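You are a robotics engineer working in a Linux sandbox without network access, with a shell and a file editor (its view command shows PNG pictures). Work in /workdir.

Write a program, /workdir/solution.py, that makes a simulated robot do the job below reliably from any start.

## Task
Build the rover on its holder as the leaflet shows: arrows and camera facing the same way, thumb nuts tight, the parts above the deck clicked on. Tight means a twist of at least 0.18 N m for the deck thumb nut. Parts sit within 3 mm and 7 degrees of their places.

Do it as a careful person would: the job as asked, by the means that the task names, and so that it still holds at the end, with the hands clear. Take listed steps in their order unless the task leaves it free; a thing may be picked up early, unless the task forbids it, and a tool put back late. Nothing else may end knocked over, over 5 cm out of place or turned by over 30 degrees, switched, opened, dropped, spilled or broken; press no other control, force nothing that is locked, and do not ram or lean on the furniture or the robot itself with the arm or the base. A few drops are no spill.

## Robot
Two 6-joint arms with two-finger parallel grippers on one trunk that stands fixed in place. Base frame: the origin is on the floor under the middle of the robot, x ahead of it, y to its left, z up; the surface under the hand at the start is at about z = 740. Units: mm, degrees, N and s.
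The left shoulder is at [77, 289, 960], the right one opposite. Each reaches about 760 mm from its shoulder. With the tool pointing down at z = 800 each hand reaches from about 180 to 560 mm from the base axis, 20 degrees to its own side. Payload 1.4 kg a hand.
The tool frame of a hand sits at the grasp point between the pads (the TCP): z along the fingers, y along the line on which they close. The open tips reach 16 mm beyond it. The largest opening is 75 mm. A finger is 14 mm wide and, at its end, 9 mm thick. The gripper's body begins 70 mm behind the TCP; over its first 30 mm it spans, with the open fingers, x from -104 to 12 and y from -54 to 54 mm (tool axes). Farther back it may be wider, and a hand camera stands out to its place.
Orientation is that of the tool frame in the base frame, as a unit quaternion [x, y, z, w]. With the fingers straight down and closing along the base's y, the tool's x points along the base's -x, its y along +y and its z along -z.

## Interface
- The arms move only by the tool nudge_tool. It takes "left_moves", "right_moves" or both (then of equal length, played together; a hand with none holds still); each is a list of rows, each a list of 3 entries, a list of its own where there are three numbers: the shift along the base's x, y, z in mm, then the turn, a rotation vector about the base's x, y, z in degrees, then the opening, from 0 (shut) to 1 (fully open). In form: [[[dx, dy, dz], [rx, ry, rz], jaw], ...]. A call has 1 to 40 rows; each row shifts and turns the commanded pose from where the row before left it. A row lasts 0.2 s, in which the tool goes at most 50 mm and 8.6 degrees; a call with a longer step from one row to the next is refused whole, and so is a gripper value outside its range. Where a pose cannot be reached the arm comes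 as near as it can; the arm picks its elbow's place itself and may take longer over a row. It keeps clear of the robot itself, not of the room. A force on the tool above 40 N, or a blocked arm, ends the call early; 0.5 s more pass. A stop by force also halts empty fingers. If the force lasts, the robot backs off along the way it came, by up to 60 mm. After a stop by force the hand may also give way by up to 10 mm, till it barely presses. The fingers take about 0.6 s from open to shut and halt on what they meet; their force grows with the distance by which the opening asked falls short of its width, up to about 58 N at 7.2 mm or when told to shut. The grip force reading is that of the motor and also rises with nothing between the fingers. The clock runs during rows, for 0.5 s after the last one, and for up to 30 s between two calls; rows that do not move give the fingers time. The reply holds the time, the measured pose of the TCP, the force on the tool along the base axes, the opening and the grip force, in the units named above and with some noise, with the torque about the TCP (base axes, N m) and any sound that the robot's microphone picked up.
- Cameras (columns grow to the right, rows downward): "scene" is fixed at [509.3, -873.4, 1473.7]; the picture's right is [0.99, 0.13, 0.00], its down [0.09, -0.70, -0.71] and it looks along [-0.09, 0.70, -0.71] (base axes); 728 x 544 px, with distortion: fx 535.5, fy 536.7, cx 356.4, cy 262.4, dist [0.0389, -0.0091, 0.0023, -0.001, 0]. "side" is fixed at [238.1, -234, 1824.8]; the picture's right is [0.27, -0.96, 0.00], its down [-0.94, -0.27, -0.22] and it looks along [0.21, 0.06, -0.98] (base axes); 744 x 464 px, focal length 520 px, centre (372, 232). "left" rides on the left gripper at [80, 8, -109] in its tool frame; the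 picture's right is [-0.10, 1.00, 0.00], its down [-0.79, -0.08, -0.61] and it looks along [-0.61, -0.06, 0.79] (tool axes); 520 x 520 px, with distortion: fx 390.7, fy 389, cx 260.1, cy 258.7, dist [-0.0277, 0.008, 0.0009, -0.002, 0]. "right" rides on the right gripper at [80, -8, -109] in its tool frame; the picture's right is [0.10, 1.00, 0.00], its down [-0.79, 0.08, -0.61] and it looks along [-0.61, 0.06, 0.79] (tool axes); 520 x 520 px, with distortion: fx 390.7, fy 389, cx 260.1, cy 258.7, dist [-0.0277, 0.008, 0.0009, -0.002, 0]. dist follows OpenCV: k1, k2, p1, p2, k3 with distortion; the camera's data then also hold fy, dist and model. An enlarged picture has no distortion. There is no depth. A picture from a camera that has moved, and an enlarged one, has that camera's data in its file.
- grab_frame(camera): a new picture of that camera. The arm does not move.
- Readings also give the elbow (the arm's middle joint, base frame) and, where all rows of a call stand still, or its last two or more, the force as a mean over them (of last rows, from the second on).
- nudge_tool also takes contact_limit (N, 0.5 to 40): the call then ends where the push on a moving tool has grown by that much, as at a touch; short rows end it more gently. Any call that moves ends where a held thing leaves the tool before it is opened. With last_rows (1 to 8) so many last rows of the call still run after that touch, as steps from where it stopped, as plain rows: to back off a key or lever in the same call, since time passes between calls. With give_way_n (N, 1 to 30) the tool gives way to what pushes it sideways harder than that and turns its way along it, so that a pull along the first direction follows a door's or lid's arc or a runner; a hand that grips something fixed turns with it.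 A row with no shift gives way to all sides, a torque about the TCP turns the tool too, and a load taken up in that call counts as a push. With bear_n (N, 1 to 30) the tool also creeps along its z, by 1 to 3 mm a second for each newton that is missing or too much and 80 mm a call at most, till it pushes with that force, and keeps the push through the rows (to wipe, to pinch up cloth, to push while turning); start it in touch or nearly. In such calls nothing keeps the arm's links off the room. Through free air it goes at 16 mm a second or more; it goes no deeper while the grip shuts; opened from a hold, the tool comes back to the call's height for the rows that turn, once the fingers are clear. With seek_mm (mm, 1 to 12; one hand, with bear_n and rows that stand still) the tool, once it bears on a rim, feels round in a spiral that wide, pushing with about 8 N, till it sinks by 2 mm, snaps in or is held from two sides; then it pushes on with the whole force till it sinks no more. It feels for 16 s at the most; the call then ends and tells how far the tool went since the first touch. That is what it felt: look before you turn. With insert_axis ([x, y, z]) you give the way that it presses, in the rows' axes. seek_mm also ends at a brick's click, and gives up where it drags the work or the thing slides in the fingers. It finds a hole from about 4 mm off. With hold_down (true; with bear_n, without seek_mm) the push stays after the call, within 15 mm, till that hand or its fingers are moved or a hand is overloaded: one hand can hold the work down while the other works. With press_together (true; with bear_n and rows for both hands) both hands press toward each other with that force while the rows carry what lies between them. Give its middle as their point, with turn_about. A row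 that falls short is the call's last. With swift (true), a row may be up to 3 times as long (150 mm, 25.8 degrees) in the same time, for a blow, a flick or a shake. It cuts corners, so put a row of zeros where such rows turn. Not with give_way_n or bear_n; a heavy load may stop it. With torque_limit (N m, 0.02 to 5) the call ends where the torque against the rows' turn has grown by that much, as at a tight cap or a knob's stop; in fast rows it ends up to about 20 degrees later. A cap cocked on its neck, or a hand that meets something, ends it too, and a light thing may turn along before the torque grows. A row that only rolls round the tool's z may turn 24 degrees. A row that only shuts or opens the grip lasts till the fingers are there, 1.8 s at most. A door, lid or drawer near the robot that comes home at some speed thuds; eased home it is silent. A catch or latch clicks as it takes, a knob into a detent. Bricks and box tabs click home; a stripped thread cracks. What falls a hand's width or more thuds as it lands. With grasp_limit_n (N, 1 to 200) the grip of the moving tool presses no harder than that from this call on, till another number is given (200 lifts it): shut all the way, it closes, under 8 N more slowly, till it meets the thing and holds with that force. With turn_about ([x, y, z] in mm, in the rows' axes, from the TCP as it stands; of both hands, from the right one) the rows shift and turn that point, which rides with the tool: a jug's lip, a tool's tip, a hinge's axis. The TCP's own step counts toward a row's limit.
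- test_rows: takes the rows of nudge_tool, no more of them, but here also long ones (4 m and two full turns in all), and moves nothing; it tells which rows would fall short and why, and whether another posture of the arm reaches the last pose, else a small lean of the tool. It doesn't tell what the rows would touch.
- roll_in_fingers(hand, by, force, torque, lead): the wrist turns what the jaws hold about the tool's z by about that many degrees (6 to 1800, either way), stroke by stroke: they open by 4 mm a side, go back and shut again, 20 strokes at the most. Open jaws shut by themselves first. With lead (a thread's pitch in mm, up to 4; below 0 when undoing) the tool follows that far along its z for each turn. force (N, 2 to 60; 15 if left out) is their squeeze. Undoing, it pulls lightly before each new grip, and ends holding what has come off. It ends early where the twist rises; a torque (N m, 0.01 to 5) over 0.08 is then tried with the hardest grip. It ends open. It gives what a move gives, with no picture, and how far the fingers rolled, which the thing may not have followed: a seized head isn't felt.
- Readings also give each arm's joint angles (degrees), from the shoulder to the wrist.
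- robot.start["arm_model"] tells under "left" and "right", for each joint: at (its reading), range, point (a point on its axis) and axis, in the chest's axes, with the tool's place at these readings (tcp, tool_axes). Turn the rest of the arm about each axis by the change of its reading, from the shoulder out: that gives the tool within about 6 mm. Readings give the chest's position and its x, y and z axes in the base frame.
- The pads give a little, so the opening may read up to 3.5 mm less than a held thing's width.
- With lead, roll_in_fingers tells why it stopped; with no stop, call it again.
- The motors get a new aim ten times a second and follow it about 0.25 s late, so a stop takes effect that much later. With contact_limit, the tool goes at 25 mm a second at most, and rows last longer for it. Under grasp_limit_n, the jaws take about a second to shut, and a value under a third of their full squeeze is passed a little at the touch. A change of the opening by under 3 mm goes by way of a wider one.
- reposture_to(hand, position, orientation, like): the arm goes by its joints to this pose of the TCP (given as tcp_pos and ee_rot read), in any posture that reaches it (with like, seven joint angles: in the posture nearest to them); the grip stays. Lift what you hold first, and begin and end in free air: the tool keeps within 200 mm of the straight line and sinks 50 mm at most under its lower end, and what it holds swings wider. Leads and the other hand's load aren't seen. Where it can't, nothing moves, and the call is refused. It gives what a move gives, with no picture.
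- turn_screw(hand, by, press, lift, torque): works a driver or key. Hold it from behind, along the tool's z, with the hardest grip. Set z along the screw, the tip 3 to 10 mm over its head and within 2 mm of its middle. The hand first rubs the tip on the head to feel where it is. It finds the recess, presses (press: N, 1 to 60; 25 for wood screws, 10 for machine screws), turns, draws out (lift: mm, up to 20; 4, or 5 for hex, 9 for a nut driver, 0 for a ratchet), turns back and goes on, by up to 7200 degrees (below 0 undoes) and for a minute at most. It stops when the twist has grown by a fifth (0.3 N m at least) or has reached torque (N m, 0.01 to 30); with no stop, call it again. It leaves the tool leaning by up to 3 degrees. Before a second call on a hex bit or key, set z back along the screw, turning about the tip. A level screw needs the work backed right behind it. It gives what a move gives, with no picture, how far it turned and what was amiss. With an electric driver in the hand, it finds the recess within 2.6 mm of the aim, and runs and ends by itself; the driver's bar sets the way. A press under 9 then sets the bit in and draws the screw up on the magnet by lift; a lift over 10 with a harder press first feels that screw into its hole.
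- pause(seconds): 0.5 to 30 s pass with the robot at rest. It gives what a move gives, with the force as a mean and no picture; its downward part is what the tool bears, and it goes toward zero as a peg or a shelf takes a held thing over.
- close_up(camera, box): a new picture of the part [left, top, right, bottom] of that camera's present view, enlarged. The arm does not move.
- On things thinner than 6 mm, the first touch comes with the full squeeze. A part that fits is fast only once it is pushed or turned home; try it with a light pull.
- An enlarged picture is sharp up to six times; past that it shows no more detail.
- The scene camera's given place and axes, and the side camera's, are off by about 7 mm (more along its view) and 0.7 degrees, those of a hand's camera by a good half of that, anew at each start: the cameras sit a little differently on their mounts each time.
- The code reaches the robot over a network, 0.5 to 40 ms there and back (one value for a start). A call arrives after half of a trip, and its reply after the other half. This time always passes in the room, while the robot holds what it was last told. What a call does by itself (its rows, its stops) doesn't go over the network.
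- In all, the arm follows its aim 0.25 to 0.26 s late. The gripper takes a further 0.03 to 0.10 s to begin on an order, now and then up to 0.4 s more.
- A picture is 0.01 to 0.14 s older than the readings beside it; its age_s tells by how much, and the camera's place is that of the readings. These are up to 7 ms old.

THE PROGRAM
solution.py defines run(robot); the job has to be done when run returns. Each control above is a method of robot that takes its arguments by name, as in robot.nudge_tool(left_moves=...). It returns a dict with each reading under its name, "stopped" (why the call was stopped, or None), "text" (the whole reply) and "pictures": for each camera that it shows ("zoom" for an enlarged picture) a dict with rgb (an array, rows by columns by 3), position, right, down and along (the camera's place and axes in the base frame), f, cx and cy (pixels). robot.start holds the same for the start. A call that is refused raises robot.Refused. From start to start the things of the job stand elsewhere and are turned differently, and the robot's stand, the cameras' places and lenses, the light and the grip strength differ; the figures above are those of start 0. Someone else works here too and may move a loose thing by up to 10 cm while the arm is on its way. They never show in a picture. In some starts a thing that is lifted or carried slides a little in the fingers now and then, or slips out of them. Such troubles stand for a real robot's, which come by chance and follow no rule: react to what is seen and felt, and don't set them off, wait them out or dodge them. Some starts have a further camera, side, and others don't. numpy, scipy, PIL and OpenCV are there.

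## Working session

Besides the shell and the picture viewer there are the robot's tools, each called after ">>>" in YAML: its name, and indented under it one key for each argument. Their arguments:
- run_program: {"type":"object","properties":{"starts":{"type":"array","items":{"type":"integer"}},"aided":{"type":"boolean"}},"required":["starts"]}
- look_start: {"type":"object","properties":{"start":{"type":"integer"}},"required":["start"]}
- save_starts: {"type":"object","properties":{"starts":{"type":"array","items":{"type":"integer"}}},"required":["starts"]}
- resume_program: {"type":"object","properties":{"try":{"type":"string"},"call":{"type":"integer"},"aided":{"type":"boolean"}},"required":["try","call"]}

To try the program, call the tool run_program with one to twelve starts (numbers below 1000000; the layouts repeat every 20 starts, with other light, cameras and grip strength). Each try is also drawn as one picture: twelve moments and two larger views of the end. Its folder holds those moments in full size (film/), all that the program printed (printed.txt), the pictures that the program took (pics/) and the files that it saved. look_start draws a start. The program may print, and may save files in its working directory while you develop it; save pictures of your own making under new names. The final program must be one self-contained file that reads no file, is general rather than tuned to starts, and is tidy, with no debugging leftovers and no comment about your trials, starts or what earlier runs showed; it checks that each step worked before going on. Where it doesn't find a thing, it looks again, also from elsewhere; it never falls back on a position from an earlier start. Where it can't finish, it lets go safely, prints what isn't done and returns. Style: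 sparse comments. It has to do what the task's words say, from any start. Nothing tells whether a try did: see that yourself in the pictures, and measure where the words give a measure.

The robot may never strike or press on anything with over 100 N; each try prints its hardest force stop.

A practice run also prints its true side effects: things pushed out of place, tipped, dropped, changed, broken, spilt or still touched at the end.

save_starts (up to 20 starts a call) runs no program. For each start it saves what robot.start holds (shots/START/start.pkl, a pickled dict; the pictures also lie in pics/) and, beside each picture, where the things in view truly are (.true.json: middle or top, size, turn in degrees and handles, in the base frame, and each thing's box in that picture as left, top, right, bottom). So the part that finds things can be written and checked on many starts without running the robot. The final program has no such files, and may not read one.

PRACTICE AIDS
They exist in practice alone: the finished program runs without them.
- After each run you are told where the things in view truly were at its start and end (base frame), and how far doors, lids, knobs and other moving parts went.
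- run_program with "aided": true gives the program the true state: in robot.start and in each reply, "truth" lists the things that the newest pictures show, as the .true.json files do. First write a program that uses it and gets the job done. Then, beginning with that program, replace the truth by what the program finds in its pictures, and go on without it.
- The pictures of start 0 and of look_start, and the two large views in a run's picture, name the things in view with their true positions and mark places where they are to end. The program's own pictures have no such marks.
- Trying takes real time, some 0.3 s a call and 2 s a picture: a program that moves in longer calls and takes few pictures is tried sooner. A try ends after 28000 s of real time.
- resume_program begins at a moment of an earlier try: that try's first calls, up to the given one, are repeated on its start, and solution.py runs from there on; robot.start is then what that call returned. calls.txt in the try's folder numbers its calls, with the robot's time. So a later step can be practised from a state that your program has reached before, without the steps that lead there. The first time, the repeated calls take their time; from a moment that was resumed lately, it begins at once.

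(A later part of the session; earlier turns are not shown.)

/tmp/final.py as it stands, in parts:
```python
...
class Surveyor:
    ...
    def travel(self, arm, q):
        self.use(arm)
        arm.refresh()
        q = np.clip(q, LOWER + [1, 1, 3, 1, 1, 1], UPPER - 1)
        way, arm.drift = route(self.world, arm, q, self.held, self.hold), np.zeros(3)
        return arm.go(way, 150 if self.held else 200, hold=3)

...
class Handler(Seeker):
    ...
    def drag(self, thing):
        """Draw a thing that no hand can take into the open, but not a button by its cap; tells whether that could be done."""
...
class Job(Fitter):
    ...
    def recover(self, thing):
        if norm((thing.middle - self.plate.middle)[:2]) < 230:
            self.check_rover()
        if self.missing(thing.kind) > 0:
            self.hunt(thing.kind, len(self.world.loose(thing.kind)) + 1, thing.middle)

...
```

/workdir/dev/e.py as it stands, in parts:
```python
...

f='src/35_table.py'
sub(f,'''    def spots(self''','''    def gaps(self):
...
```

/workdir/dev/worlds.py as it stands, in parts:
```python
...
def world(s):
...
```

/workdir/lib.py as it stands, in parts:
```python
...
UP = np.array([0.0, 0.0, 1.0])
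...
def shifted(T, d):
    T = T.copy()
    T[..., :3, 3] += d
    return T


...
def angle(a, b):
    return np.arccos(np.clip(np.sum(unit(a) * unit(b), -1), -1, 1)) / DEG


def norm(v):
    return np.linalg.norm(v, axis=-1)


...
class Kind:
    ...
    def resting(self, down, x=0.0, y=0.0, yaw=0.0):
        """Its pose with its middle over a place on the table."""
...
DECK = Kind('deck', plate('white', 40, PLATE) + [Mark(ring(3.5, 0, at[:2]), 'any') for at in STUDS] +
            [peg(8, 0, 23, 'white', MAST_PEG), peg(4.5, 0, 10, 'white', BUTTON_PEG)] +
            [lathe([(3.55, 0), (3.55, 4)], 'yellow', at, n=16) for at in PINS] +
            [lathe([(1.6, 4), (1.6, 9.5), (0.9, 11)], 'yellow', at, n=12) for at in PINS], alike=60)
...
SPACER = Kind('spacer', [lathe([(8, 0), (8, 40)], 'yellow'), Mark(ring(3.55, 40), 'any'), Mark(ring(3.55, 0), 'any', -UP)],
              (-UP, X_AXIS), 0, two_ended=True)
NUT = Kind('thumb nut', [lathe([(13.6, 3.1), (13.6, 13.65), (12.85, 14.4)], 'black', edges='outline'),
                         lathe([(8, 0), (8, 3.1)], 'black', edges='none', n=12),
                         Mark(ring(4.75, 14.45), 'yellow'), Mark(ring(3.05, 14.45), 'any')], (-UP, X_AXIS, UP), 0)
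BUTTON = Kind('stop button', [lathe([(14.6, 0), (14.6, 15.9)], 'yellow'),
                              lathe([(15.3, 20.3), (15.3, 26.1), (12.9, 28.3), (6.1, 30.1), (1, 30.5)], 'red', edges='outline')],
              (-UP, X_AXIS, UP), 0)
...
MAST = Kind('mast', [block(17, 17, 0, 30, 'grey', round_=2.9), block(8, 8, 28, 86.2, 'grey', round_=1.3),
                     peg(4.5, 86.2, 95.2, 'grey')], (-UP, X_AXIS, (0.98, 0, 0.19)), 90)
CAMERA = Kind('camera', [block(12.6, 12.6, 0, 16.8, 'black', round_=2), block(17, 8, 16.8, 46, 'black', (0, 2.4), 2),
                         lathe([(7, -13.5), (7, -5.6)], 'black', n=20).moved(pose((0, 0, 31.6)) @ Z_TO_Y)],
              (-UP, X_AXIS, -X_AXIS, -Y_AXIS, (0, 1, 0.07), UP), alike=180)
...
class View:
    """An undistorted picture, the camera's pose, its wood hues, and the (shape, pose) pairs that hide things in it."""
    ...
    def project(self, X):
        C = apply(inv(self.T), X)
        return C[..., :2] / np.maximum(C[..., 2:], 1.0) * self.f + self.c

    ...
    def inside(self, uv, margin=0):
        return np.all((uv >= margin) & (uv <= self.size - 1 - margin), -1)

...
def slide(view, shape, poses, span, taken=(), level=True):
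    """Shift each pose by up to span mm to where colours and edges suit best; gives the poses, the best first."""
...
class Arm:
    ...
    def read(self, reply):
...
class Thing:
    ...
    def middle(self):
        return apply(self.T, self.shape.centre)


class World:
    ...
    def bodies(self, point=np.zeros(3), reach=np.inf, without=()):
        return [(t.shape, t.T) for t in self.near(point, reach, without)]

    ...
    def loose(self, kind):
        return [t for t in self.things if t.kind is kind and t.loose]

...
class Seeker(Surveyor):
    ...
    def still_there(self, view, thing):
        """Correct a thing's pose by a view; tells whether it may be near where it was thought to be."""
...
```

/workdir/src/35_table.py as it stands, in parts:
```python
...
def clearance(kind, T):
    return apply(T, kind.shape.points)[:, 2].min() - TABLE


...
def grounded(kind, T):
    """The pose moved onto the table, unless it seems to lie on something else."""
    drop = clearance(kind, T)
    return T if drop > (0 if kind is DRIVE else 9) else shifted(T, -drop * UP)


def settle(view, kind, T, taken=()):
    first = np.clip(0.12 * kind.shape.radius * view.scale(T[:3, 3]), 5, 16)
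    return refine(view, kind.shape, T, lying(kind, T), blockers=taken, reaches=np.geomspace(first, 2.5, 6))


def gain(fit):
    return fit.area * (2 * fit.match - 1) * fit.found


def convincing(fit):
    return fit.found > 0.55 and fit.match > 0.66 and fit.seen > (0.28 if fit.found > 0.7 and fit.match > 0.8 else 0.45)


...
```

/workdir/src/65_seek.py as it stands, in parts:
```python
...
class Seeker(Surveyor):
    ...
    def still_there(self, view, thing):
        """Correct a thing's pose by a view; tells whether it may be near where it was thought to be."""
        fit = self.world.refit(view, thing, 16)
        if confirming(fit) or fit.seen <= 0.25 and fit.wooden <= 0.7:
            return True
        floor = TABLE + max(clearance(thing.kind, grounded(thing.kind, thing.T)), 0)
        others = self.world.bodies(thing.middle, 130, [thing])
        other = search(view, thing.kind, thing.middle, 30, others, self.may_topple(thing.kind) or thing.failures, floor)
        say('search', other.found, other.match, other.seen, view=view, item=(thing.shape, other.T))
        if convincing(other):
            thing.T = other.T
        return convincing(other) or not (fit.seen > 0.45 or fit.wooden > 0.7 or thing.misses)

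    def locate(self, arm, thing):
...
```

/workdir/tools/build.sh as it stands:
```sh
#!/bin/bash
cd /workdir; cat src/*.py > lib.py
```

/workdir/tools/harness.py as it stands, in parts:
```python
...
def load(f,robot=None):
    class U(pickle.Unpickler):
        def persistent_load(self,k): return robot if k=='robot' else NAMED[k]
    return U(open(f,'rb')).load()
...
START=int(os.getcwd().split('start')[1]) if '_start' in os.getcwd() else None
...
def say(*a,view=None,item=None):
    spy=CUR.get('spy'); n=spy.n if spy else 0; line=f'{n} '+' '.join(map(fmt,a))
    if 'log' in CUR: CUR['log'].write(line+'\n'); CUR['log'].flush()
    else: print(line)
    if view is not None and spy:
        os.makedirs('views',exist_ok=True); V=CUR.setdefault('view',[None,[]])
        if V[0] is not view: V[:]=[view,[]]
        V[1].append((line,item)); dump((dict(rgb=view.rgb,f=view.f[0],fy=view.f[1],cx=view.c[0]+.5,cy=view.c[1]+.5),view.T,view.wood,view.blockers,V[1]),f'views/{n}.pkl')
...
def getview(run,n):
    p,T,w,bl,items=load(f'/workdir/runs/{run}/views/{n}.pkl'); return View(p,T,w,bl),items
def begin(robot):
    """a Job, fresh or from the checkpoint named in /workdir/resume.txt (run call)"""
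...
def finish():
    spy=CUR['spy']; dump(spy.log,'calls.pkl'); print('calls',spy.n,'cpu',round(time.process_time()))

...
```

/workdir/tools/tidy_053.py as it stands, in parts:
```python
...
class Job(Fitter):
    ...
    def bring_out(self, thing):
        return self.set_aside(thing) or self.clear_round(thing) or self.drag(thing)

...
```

```bash
cd /workdir; cat > dev/far.py <<'E'
from harness import *
quiet=lambda *a,**k:None
for s in (390,410,430):
    job=load(f'runs/055_start{s}/ck59.pkl'); job.__class__=Job; nut=max(job.world.loose(NUT),key=lambda t:t.middle[0]); T0=nut.T.copy()
    v,_=getview(f'055_start{s}',61); print(s,'eye',v.T[:3,3],'elevation',90-angle(v.T[:3,3]-nut.middle,UP),'dist',norm(v.T[:3,3]-nut.middle))
    row=[]
    for dz in (-15,-12,-9,-6,-3,0,2,4,6,9,12,15):
        w=View(dict(rgb=v.rgb,f=v.f[0],fy=v.f[1],cx=v.c[0]+.5,cy=v.c[1]+.5),shifted(v.T,dz*UP),v.wood,[(sh,shifted(T,dz*UP)) for sh,T in v.blockers])
        nut.T=T0.copy(); said=[]; lib.say=lambda *a,**k:said.append(a)
        ok=job.still_there(w,nut); r=said[0]
        print(f'  dz{dz:+3d} ok={ok!s:5} refit found {r[3]:.2f} match {r[4]:.2f} -> ',(nut.T-T0)[:3,3]-dz*UP*ok)
E
./py dev/far.py; S=390 ./py tools/zs.py 055_start390:61 055_start390:63 055_start410:61 055_start430:63
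```

```text
390 eye [676.57  87.56 862.12] elevation 44.26675187742852 dist 165.08162684271105
  dz-15 ok=True  refit found 0.86 match 0.95 ->  [-3.62  1.54 11.3 ]
  dz-12 ok=True  refit found 0.86 match 0.96 ->  [-3.08  1.92 10.79]
  dz -9 ok=True  refit found 0.88 match 0.96 ->  [-2.49  2.29 10.24]
  dz -6 ok=True  refit found 0.85 match 0.96 ->  [-1.95  2.65  9.73]
  dz -3 ok=True  refit found 0.84 match 0.96 ->  [-1.37  3.02  9.19]
  dz +0 ok=True  refit found 0.73 match 0.97 ->  [0.01 3.92 7.83]
  dz +2 ok=True  refit found 0.69 match 0.97 ->  [0.54 4.25 7.38]
  dz +4 ok=False refit found 0.43 match 0.97 ->  [0. 0. 0.]
  dz +6 ok=False refit found 0.34 match 0.92 ->  [0. 0. 0.]
  dz +9 ok=False refit found 0.31 match 0.89 ->  [0. 0. 0.]
  dz+12 ok=False refit found 0.29 match 0.94 ->  [0. 0. 0.]
  dz+15 ok=False refit found 0.27 match 0.86 ->  [0. 0. 0.]
410 eye [676.07  82.69 862.97] elevation 43.25238894479321 dist 169.06435353131434
  dz-15 ok=True  refit found 0.60 match 0.90 ->  [-12.97  -5.28   7.16]
  dz-12 ok=True  refit found 0.62 match 0.90 ->  [-11.95  -4.53   6.06]
  dz -9 ok=True  refit found 0.65 match 0.92 ->  [-11.07  -3.79   5.05]
  dz -6 ok=True  refit found 0.88 match 0.96 ->  [-7.03 -0.95  0.94]
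  dz -3 ok=True  refit found 0.89 match 0.96 ->  [-6.5  -0.59  0.4 ]
  dz +0 ok=True  refit found 0.90 match 0.96 ->  [-6.09 -0.3  -0.04]
  dz +2 ok=True  refit found 0.89 match 0.97 ->  [-5.73 -0.05 -0.42]
  dz +4 ok=True  refit found 0.89 match 0.97 ->  [-5.43  0.16 -0.74]
  dz +6 ok=True  refit found 0.88 match 0.97 ->  [-5.06  0.39 -1.13]
  dz +9 ok=True  refit found 0.86 match 0.97 ->  [-4.48  0.79 -1.75]
  dz+12 ok=True  refit found 0.74 match 0.97 ->  [-3.35  1.5  -2.91]
  dz+15 ok=False refit found 0.32 match 0.95 ->  [0. 0. 0.]
430 eye [676.45  77.18 856.91] elevation 40.74672582396482 dist 168.68626888499765
  dz-15 ok=False refit found 0.27 match 0.65 ->  [0. 0. 0.]
  dz-12 ok=False refit found 0.46 match 0.86 ->  [0. 0. 0.]
  dz -9 ok=True  refit found 0.60 match 0.91 ->  [-12.6   -7.58   3.36]
  dz -6 ok=True  refit found 0.61 match 0.91 ->  [-11.09  -6.77   1.93]
  dz -3 ok=True  refit found 0.86 match 0.96 ->  [-7.4  -4.2  -1.62]
  dz +0 ok=True  refit found 0.88 match 0.96 ->  [-6.78 -3.76 -2.24]
  dz +2 ok=True  refit found 0.88 match 0.96 ->  [-6.48 -3.52 -2.55]
  dz +4 ok=True  refit found 0.88 match 0.96 ->  [-6.05 -3.24 -2.98]
  dz +6 ok=True  refit found 0.89 match 0.97 ->  [-5.74 -3.03 -3.29]
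  dz +9 ok=True  refit found 0.88 match 0.97 ->  [-5.26 -2.7  -3.78]
  dz+12 ok=True  refit found 0.87 match 0.97 ->  [-4.69 -2.32 -4.37]
  dz+15 ok=True  refit found 0.77 match 0.97 ->  [-3.51 -1.53 -5.52]
```

View /workdir/v/a.png

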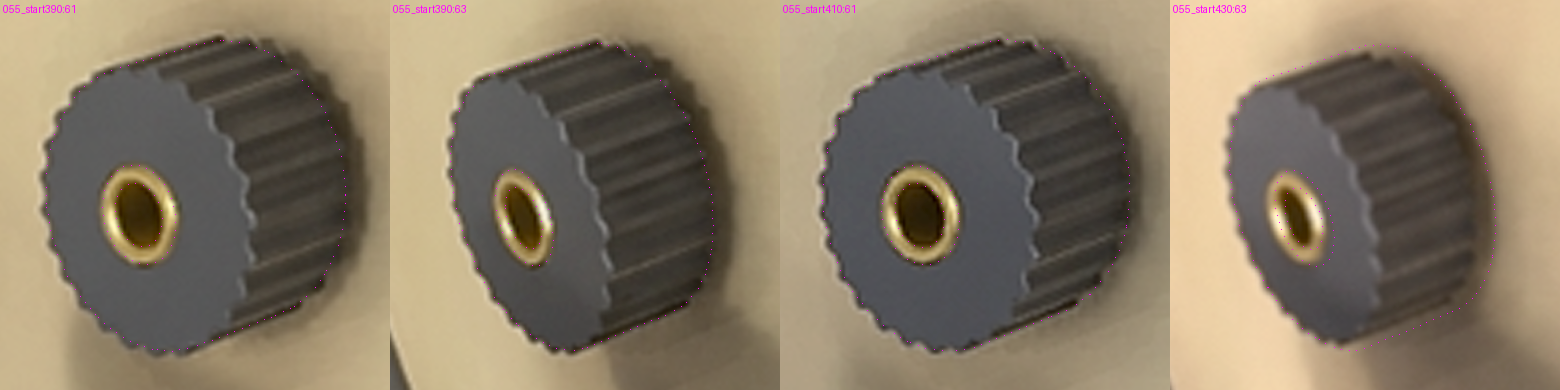

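```bash
cd /workdir/src; python3 - <<'E'
s=open('65_seek.py').read()
old='''        say('search', other.found, other.match, other.seen, view=view, item=(thing.shape, other.T))
        if convincing(other):
'''
new='''        say('search', other.found, other.match, other.seen, view=view, item=(thing.shape, other.T))
        if not convincing(other) and fit.match > 0.6:
            other = off_level(view, thing.kind, thing.T, others) or other
        if convincing(other):
'''
assert s.count(old)==1; open('65_seek.py','w').write(s.replace(old,new))
s=open('35_table.py').read()
old='''def gain(fit):
'''
new='''def off_level(view, kind, T, taken):
    """A clear Fit above or below the table's plane, if there is one: a stretched arm is not at the height that it reads."""
    poses = [slide(view, kind.shape, [shifted(grounded(kind, T), lift * UP)], 26, taken)[0] for lift in (10, 19, -10)]
    fit = max((settle(view, kind, lifted, taken) for lifted in poses), key=lambda f: f.score)
    say('off level', clearance(kind, fit.T), fit.found, fit.match, view=view, item=(kind.shape, fit.T))
    return fit if fit.found > 0.68 and fit.match > 0.8 else None


def gain(fit):
'''
assert s.count(old)==1; open('35_table.py','w').write(s.replace(old,new))
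E
cd ..; sed -i 's/for dz in (-15,-12,-9,-6,-3,0,2,4,6,9,12,15)/for dz in (-21,-15,-12,0,4,6,9,12,15,21)/' dev/far.py; ./py dev/far.py
cat > dev/far2.py <<'E'
# a part that has really gone must still count as gone: put each part's belief on bare table / on another part in logged views
from harness import *
import glob
lib.say=lambda *a,**k:None; n=bad=0
for s in (390,410,430):
    job=load(f'runs/055_start{s}/ck59.pkl'); w=job.world
    for f in sorted(glob.glob(f'runs/055_start{s}/views/*.pkl')):
        v,items=getview(f'055_start{s}',os.path.basename(f)[:-4])
        for th in [t for t in w.things if t.loose and t.kind is not DECK and v.inside(v.project(t.middle),30) and norm(t.middle-v.T[:3,3])<330]:
            for kind in (NUT,CAMERA,MAST,SPACER,BUTTON):
                if kind is th.kind: continue
                T=kind.resting(kind.downs[0],*th.middle[:2],0); fit=off_level(v,kind,T,w.bodies(th.middle,130,[th])); n+=1
                if fit and convincing(fit): bad+=1; print(s,f[-7:],kind.name,'on',th.kind.name,fit.found,fit.match)
print(n,bad)
E
./py dev/far2.py
```

```text
390 eye [676.57  87.56 862.12] elevation 44.26675187742852 dist 165.08162684271105
  dz-21 ok=True  refit found 0.66 match 0.90 ->  [-9.42 -1.97 16.48]
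  dz-15 ok=True  refit found 0.86 match 0.95 ->  [-3.62  1.54 11.3 ]
  dz-12 ok=True  refit found 0.86 match 0.96 ->  [-3.08  1.92 10.79]
  dz +0 ok=True  refit found 0.73 match 0.97 ->  [0.01 3.92 7.83]
  dz +4 ok=True  refit found 0.43 match 0.97 ->  [-2.47  2.36 10.29]
  dz +6 ok=True  refit found 0.34 match 0.92 ->  [-2.4   2.39 10.23]
  dz +9 ok=True  refit found 0.31 match 0.89 ->  [-2.4   2.38 10.25]
  dz+12 ok=True  refit found 0.29 match 0.94 ->  [-2.33  2.44 10.17]
  dz+15 ok=True  refit found 0.27 match 0.86 ->  [-2.29  2.46 10.13]
  dz+21 ok=True  refit found 0.37 match 0.85 ->  [-2.24  2.44 10.22]
410 eye [676.07  82.69 862.97] elevation 43.25238894479321 dist 169.06435353131434
  dz-21 ok=False refit found 0.19 match 0.55 ->  [0. 0. 0.]
  dz-15 ok=True  refit found 0.60 match 0.90 ->  [-12.97  -5.28   7.16]
  dz-12 ok=True  refit found 0.62 match 0.90 ->  [-11.95  -4.53   6.06]
  dz +0 ok=True  refit found 0.90 match 0.96 ->  [-6.09 -0.3  -0.04]
  dz +4 ok=True  refit found 0.89 match 0.97 ->  [-5.43  0.16 -0.74]
  dz +6 ok=True  refit found 0.88 match 0.97 ->  [-5.06  0.39 -1.13]
  dz +9 ok=True  refit found 0.86 match 0.97 ->  [-4.48  0.79 -1.75]
  dz+12 ok=True  refit found 0.74 match 0.97 ->  [-3.35  1.5  -2.91]
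  dz+15 ok=True  refit found 0.32 match 0.95 ->  [-5.97 -0.15 -0.12]
  dz+21 ok=True  refit found 0.33 match 0.91 ->  [-5.89 -0.09 -0.21]
430 eye [676.45  77.18 856.91] elevation 40.74672582396482 dist 168.68626888499765
  dz-21 ok=False refit found 0.19 match 0.39 ->  [0. 0. 0.]
  dz-15 ok=False refit found 0.27 match 0.65 ->  [0. 0. 0.]
  dz-12 ok=True  refit found 0.46 match 0.86 ->  [-7.13 -3.99 -1.88]
  dz +0 ok=True  refit found 0.88 match 0.96 ->  [-6.78 -3.76 -2.24]
  dz +4 ok=True  refit found 0.88 match 0.96 ->  [-6.05 -3.24 -2.98]
  dz +6 ok=True  refit found 0.89 match 0.97 ->  [-5.74 -3.03 -3.29]
  dz +9 ok=True  refit found 0.88 match 0.97 ->  [-5.26 -2.7  -3.78]
  dz+12 ok=True  refit found 0.87 match 0.97 ->  [-4.69 -2.32 -4.37]
  dz+15 ok=True  refit found 0.77 match 0.97 ->  [-3.51 -1.53 -5.52]
  dz+21 ok=True  refit found 0.36 match 0.90 ->  [-6.09 -3.24 -2.9 ]
48 0
```

```bash
cd /workdir; python3 tools/final.py tools/tidy_057.py; diff tools/tidy_053.py tools/tidy_057.py; grep -n "drift" src/40_arm.py
cat > solution.py <<'E'
import sys; sys.path[:0]=['/workdir','/workdir/tools']
from harness import *
def run(robot):
    job=begin(robot); travel=job.travel
    def worse(arm,q):
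        r=travel(arm,q)
        if arm.q[2]<40: arm.drift=np.array([0,0,7.0 if START==390 else 16.0]); say('injected')
        return r
    job.travel=worse
    try:
        for i in range(6):
            nut=max(job.world.loose(NUT),key=lambda t:t.middle[0])
            if nut.middle[0]<640: break
            try: print(nut.middle,job.bring_out(nut) if nut.middle[0]<715 else job.drag(nut))
            except Lost as lost: print('lost'); job.recover(lost.thing)
    finally: finish()
E
tools/build.sh
```

```text
undefined set()
lines 2704 longest 130
786a787,793
> def off_level(view, kind, T, taken):
>     """A clear Fit above or below the table's plane, if there is one: a stretched arm is not at the height that it reads."""
>     poses = [slide(view, kind.shape, [shifted(grounded(kind, T), lift * UP)], 26, taken)[0] for lift in (10, 19, -10)]
>     fit = max((settle(view, kind, lifted, taken) for lifted in poses), key=lambda f: f.score)
>     return fit if fit.found > 0.68 and fit.match > 0.8 else None
> 
> 
1998a2006,2007
>         if not convincing(other) and fit.match > 0.6:
>             other = off_level(view, thing.kind, thing.T, others) or other
95:        self.errors, self.drift, self.jaw, self.load = Errors(), np.zeros(3), SPAN, NO_LOAD
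137:        return shifted(self.home, self.drift) @ errors.stand @ inv(self.home) @ T @ errors.tip
140:        back = self.home @ inv(shifted(self.home, self.drift) @ self.errors.stand)
179:        """The sum of many rows drifts, and a stop of either arm resets both: give the aim outright now and then."""
```

>>> run_program:
  starts: [390,410]
  aided: true

```text
start 390: the program ran to its end; ended at 203 s after 115 calls; force stops 0; side effects: none; picture: runs/056_start390/film.png
truly, at the start (base frame, mm): wheel drive middle [594.0, 375.0, 762.0], turned 14.0 degrees; wheel drive middle [516.0, 73.0, 762.0], turned 57.0 degrees; wheel drive middle [529.0, 222.0, 762.0], turned 13.0 degrees; battery pack middle [338.0, 34.0, 752.0], turned 90.0 degrees; deck spacer middle [327.0, -196.0, 760.0], turned 89.0 degrees; deck spacer middle [404.0, 239.0, 760.0], turned 121.0 degrees; deck spacer middle [443.0, 77.0, 760.0], turned 107.0 degrees; rover deck middle [477.0, -408.0, 754.0], turned 85.0 degrees; deck thumb nut middle [462.0, 283.0, 747.0], turned -24.0 degrees; deck thumb nut middle [570.0, 294.0, 747.0], turned -8.0 degrees; deck thumb nut middle [778.0, 145.0, 747.0], turned 16.0 degrees; driver board middle [619.0, -216.0, 749.0], turned -161.0 degrees; camera mast middle [753.0, -495.0, 787.0], turned 145.0 degrees; mast camera middle [489.0, -620.0, 763.0], turned 41.0 degrees; stop button middle [660.0, -398.0, 755.0], turned 32.0 degrees; rover chassis middle [450.0, -130.0, 793.0], turned -90.0 degrees
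truly, at the end (base frame, mm): wheel drive middle [594.0, 375.0, 762.0], turned 14.0 degrees; wheel drive middle [516.0, 73.0, 762.0], turned 57.0 degrees; wheel drive middle [529.0, 222.0, 762.0], turned 13.0 degrees; battery pack middle [338.0, 34.0, 752.0], turned 90.0 degrees; deck spacer middle [327.0, -196.0, 760.0], turned 89.0 degrees; deck spacer middle [404.0, 239.0, 760.0], turned 121.0 degrees; deck spacer middle [443.0, 77.0, 760.0], turned 107.0 degrees; rover deck middle [477.0, -408.0, 754.0], turned 85.0 degrees; deck thumb nut middle [462.0, 283.0, 747.0], turned -24.0 degrees; deck thumb nut middle [570.0, 294.0, 747.0], turned -8.0 degrees; deck thumb nut middle [680.0, 189.0, 747.0], turned 14.0 degrees; driver board middle [619.0, -216.0, 749.0], turned -161.0 degrees; camera mast middle [753.0, -495.0, 787.0], turned 145.0 degrees; mast camera middle [489.0, -620.0, 763.0], turned 41.0 degrees; stop button middle [660.0, -398.0, 755.0], turned 32.0 degrees; wheel rest middle [614.0, 140.0, 750.0], turned -90.0 degrees
[779.99 150.62 747.12] True
[748.51 147.46 764.36] True
[695.08 161.98 757.12] True
[698.35 162.06 766.01] True
[696.79 161.6  765.57] True
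[696.93 161.96 766.14] True
calls 115 cpu 21

start 410: the program ran to its end; ended at 168 s after 91 calls; force stops 0; side effects: none; picture: runs/056_start410/film.png
truly, at the start (base frame, mm): wheel drive middle [594.0, 375.0, 762.0], turned 14.0 degrees; wheel drive middle [516.0, 73.0, 762.0], turned 57.0 degrees; wheel drive middle [529.0, 222.0, 762.0], turned 13.0 degrees; battery pack middle [338.0, 34.0, 752.0], turned 90.0 degrees; deck spacer middle [327.0, -196.0, 760.0], turned 89.0 degrees; deck spacer middle [404.0, 239.0, 760.0], turned 121.0 degrees; deck spacer middle [443.0, 77.0, 760.0], turned 107.0 degrees; rover deck middle [477.0, -408.0, 754.0], turned 85.0 degrees; deck thumb nut middle [462.0, 283.0, 747.0], turned -24.0 degrees; deck thumb nut middle [570.0, 294.0, 747.0], turned -8.0 degrees; deck thumb nut middle [778.0, 145.0, 747.0], turned 16.0 degrees; driver board middle [619.0, -216.0, 749.0], turned -161.0 degrees; camera mast middle [753.0, -495.0, 787.0], turned 145.0 degrees; mast camera middle [489.0, -620.0, 763.0], turned 41.0 degrees; stop button middle [660.0, -398.0, 755.0], turned 32.0 degrees; servo driver box middle [444.0, 790.0, 748.0], turned -15.0 degrees
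truly, at the end (base frame, mm): wheel drive middle [594.0, 375.0, 762.0], turned 14.0 degrees; wheel drive middle [516.0, 73.0, 762.0], turned 57.0 degrees; wheel drive middle [529.0, 222.0, 762.0], turned 13.0 degrees; battery pack middle [338.0, 34.0, 752.0], turned 90.0 degrees; deck spacer middle [327.0, -196.0, 760.0], turned 89.0 degrees; deck spacer middle [404.0, 239.0, 760.0], turned 121.0 degrees; deck spacer middle [443.0, 77.0, 760.0], turned 107.0 degrees; rover deck middle [477.0, -408.0, 754.0], turned 85.0 degrees; deck thumb nut middle [462.0, 283.0, 747.0], turned -24.0 degrees; deck thumb nut middle [570.0, 294.0, 747.0], turned -8.0 degrees; deck thumb nut middle [672.0, 209.0, 747.0], turned 13.0 degrees; driver board middle [619.0, -216.0, 749.0], turned -161.0 degrees; camera mast middle [753.0, -495.0, 787.0], turned 145.0 degrees; mast camera middle [489.0, -620.0, 763.0], turned 41.0 degrees; stop button middle [660.0, -398.0, 755.0], turned 32.0 degrees; wheel rest middle [614.0, 140.0, 750.0], turned -90.0 degrees
[772.72 152.76 747.08] True
[723.3  166.57 763.76] True
[664.86 216.76 747.97] True
lost
[667.55 216.35 748.02] True
lost
calls 91 cpu 21
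```

```bash
cd /workdir; cp tools/tidy_053.py solution.py; for s in 390 410; do echo "--- $s"; sed -n '/== drag/,$p' runs/056_start$s/say.txt | cut -c1-125; done
```

```text
--- 390
59 == drag thumb nut [780.0 150.6 747.1] left [11.3 93.3 27.0 1.7 99.7 95.0] [-80.0 0.0 0.0] 107.70
60 injected
61 refit thumb nut [18.7 19.7 1.5 0.1 -0.7 -0.2] 0.31 0.89 1.00
61 search 0.33 0.90 1.00
61 off level 20.67 0.85 0.95
63 refit thumb nut [-1.5 -1.6 0.0 -0.4 0.1 1.4] 0.93 0.95 1.00
65 pressed [-0.6 -3.7 -2.2]
66 dragged [-86.5 -18.0 -21.0] [-77.3 -20.7 0.0]
68 refit thumb nut [27.3 3.9 -4.6 0.3 -1.1 1.2] 0.82 0.93 1.00
68 == drag thumb nut [748.5 147.5 764.4] left [12.7 82.1 48.1 -8.1 100.9 95.7] [-77.3 20.7 0.0] 131.80
71 refit thumb nut [-0.3 0.2 -3.4 -0.1 1.1 -0.1] 0.97 0.96 1.00
73 refit thumb nut [-0.1 -0.5 -0.5 -0.4 0.5 0.0] 0.98 0.96 1.00
75 pressed [0.8 -1.0 -0.8]
76 dragged [-93.6 16.3 -18.0] [-77.3 20.7 0.0]
78 refit thumb nut [3.0 4.8 -3.4 0.6 -0.7 -2.1] 1.00 0.95 1.00
78 refit wheel rest [-1.9 -2.0 4.2 -2.0 -1.7 0.3] 0.95 1.00 0.47
78 == aside thumb nut [695.1 162.0 757.1] left 5.15 [336.0 128.0 740.0] 146.50
79 injected
80 refit thumb nut [3.9 -0.4 7.2 -0.6 -0.5 -0.1] 1.00 0.96 1.00
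82 at grasp [12.7 0.2 8.6 0.3 0.4 -0.3] 0.79 0.96 0.00
84 at grasp [-8.2 0.1 1.5 -0.3 7.8 -0.7] 0.58 0.78 0.00
86 at grasp [3.1 1.9 3.3 -1.3 6.1 1.0] 0.11 0.12 0.00
87 == aside thumb nut [698.3 162.1 766.0] left 7.06 [336.0 128.0 740.0] 160.80
89 injected
90 refit thumb nut [-0.6 -0.3 -0.4 0.2 -7.4 0.4] 0.99 0.96 1.00
92 at grasp [13.7 0.3 12.1 0.5 -0.1 -0.3] 0.78 0.96 0.00
94 at grasp [-8.1 0.2 1.3 -0.2 5.8 -0.4] 0.62 0.83 0.00
96 at grasp [8.4 3.1 0.6 -1.1 5.9 0.7] 0.12 0.12 0.00
97 == aside thumb nut [696.8 161.6 765.6] left 7.21 [336.0 128.0 740.0] 174.20
98 injected
99 refit thumb nut [0.0 0.5 -1.9 -0.2 -6.0 0.6] 0.99 0.95 1.00
101 at grasp [6.8 -3.1 10.6 0.5 -1.1 -0.3] 0.79 0.96 0.00
103 at grasp [-6.3 -2.2 -0.6 -0.1 6.3 -0.2] 0.72 0.83 0.00
105 at grasp [-6.8 -6.5 -11.1 -0.7 3.0 0.6] 0.37 0.08 0.00
106 clear round thumb nut []
106 == drag thumb nut [696.9 162.0 766.1] left [11.8 73.2 49.9 19.0 97.4 98.0] [-35.4 35.4 0.0] 186.80
108 refit thumb nut [0.6 0.0 -8.0 1.0 -6.8 -1.8] 0.99 0.96 1.00
110 refit thumb nut [0.5 0.3 1.1 -0.1 -0.1 0.4] 0.99 0.97 0.97
112 pressed [-0.5 0.5 -0.9]
113 dragged [-26.8 41.9 -2.9] [-25.0 43.3 0.0]
115 refit thumb nut [4.7 -5.2 -1.5 -0.1 0.1 0.2] 0.98 0.95 1.00
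--- 410
59 == drag thumb nut [772.7 152.8 747.1] left [10.1 91.0 32.2 -1.3 98.4 93.9] [-77.3 -20.7 0.0] 103.50
60 injected
61 refit thumb nut [11.0 8.4 2.4 0.2 -0.9 2.8] 0.36 0.92 1.00
61 search 0.35 0.93 1.00
61 off level 15.57 0.91 0.96
63 refit thumb nut [0.6 -0.8 -1.1 3.1 -4.4 9.4] 0.71 0.95 1.00
65 pressed [-0.4 2.9 -1.9]
66 dragged [-86.9 19.4 -15.9] [-77.3 20.7 0.0]
68 refit thumb nut [4.9 1.8 1.3 -2.8 3.9 -2.4] 0.99 0.95 1.00
68 == drag thumb nut [723.3 166.6 763.8] left [10.8 76.5 54.4 -0.0 98.2 95.6] [-56.6 56.6 0.0] 127.60
71 refit thumb nut [-1.0 -1.2 -15.8 0.3 0.3 0.7] 1.00 0.97 1.00
73 refit thumb nut [-0.1 -0.0 -1.0 0.0 0.3 1.4] 0.99 0.97 1.00
75 pressed [-0.0 -0.9 -1.5]
76 dragged [-57.2 51.1 -1.5] [-56.6 56.6 0.0]
78 refit thumb nut [-0.7 0.2 1.1 0.1 -0.3 1.1] 0.99 0.96 1.00
78 == aside thumb nut [664.9 216.8 748.0] left 4.19 [336.0 128.0 740.0] 142.80
79 injected
80 refit thumb nut [23.3 -2.2 0.3 -0.4 -1.0 -6.5] 0.36 0.90 1.00
80 search 0.92 0.91 1.00
80 == aside thumb nut [664.5 217.1 767.1] left 10.92 [334.7 231.1 753.6] 147.90
82 refit thumb nut [-35.5 9.3 -1.8 0.8 0.9 -0.1] 0.01 0.42 0.99
82 search 0.53 0.63 0.89
82 LOST thumb nut [664.5 217.1 767.1]
84 hunt thumb nut
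84 refit wheel drive [2.8 3.0 -1.5 -0.3 0.2 0.3] 0.86 0.94 0.95
84 noticed thumb nut [667.6 216.4 740.8] [0.0 0.0 1.0] 0.96 0.91
84 == aside thumb nut [667.5 216.4 748.0] left 4.12 [336.0 128.0 740.0] 155.40
85 injected
86 refit thumb nut [19.8 4.6 -0.1 -0.0 -0.7 -2.0] 0.33 0.90 1.00
86 search 0.99 0.91 1.00
86 == aside thumb nut [664.6 217.2 767.4] left 10.98 [334.7 231.1 753.6] 159.70
89 refit thumb nut [-37.0 10.1 -1.8 -0.3 -0.3 0.2] 0.01 0.41 0.99
89 search 0.38 0.52 0.90
89 LOST thumb nut [664.6 217.2 767.4]
91 hunt thumb nut
91 refit wheel drive [0.4 -0.1 -0.2 -0.1 -0.0 0.0] 0.86 0.95 0.95
91 noticed thumb nut [667.3 216.1 740.8] [0.0 0.0 1.0] 0.91 0.91
```

```bash
cd /workdir; ls; ls tools; ls runs | tail -30; cmp solution.py tools/tidy_053.py; diff tools/tidy_053.py tools/tidy_057.py
```

```text
__pycache__
bak
dev
lib.py
pics
py
resume.txt
runs
shots
solution.py
src
start0
tools
v
__pycache__
aims.py
build.sh
calls.py
dev0.py
digest.py
dv.py
ed.py
final.py
harness.py
kin0.py
lay.py
mont.py
plot.py
show.py
tidy_053.py
tidy_057.py
zs.py
052_start397
053_start369
053_start371
053_start372
053_start373
053_start374
053_start375
053_start376
053_start378
053_start379
053_start383
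053_start407
053_start417
054_start380
054_start381
054_start382
054_start384
054_start385
054_start388
054_start389
054_start390
054_start391
054_start392
054_start393
054_start394
055_start390
055_start410
055_start430
056_start390
056_start410
786a787,793
> def off_level(view, kind, T, taken):
>     """A clear Fit above or below the table's plane, if there is one: a stretched arm is not at the height that it reads."""
>     poses = [slide(view, kind.shape, [shifted(grounded(kind, T), lift * UP)], 26, taken)[0] for lift in (10, 19, -10)]
>     fit = max((settle(view, kind, lifted, taken) for lifted in poses), key=lambda f: f.score)
>     return fit if fit.found > 0.68 and fit.match > 0.8 else None
> 
> 
1998a2006,2007
>         if not convincing(other) and fit.match > 0.6:
>             other = off_level(view, thing.kind, thing.T, others) or other
```

```bash
cd /workdir; cp tools/tidy_057.py solution.py; python3 -c "import ast;ast.parse(open('solution.py').read())"; python3 -m pyflakes solution.py 2>/dev/null | head; grep -n '#' solution.py | head -60; wc -l solution.py
```

```text
19:# ---------------------------------------------------------------- poses
90:# ---------------------------------------------------------------- shapes
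227:# ---------------------------------------------------------------- the kit
360:# Where each part can be pinched: the point, the axis along which the fingers close, the width, and a cost.
376:# ---------------------------------------------------------------- fitting shapes to pictures
632:# ---------------------------------------------------------------- what lies on the table
807:# ---------------------------------------------------------------- the arms
1121:# ---------------------------------------------------------------- the world
1289:# ---------------------------------------------------------------- planning
1735:# ---------------------------------------------------------------- the leaflet's steps
1790:# ---------------------------------------------------------------- looking over the table
1936:# ---------------------------------------------------------------- finding things again
2073:# ---------------------------------------------------------------- taking and leaving things
2284:# ---------------------------------------------------------------- fitting parts
2506:# ---------------------------------------------------------------- the job
2704 solution.py
```

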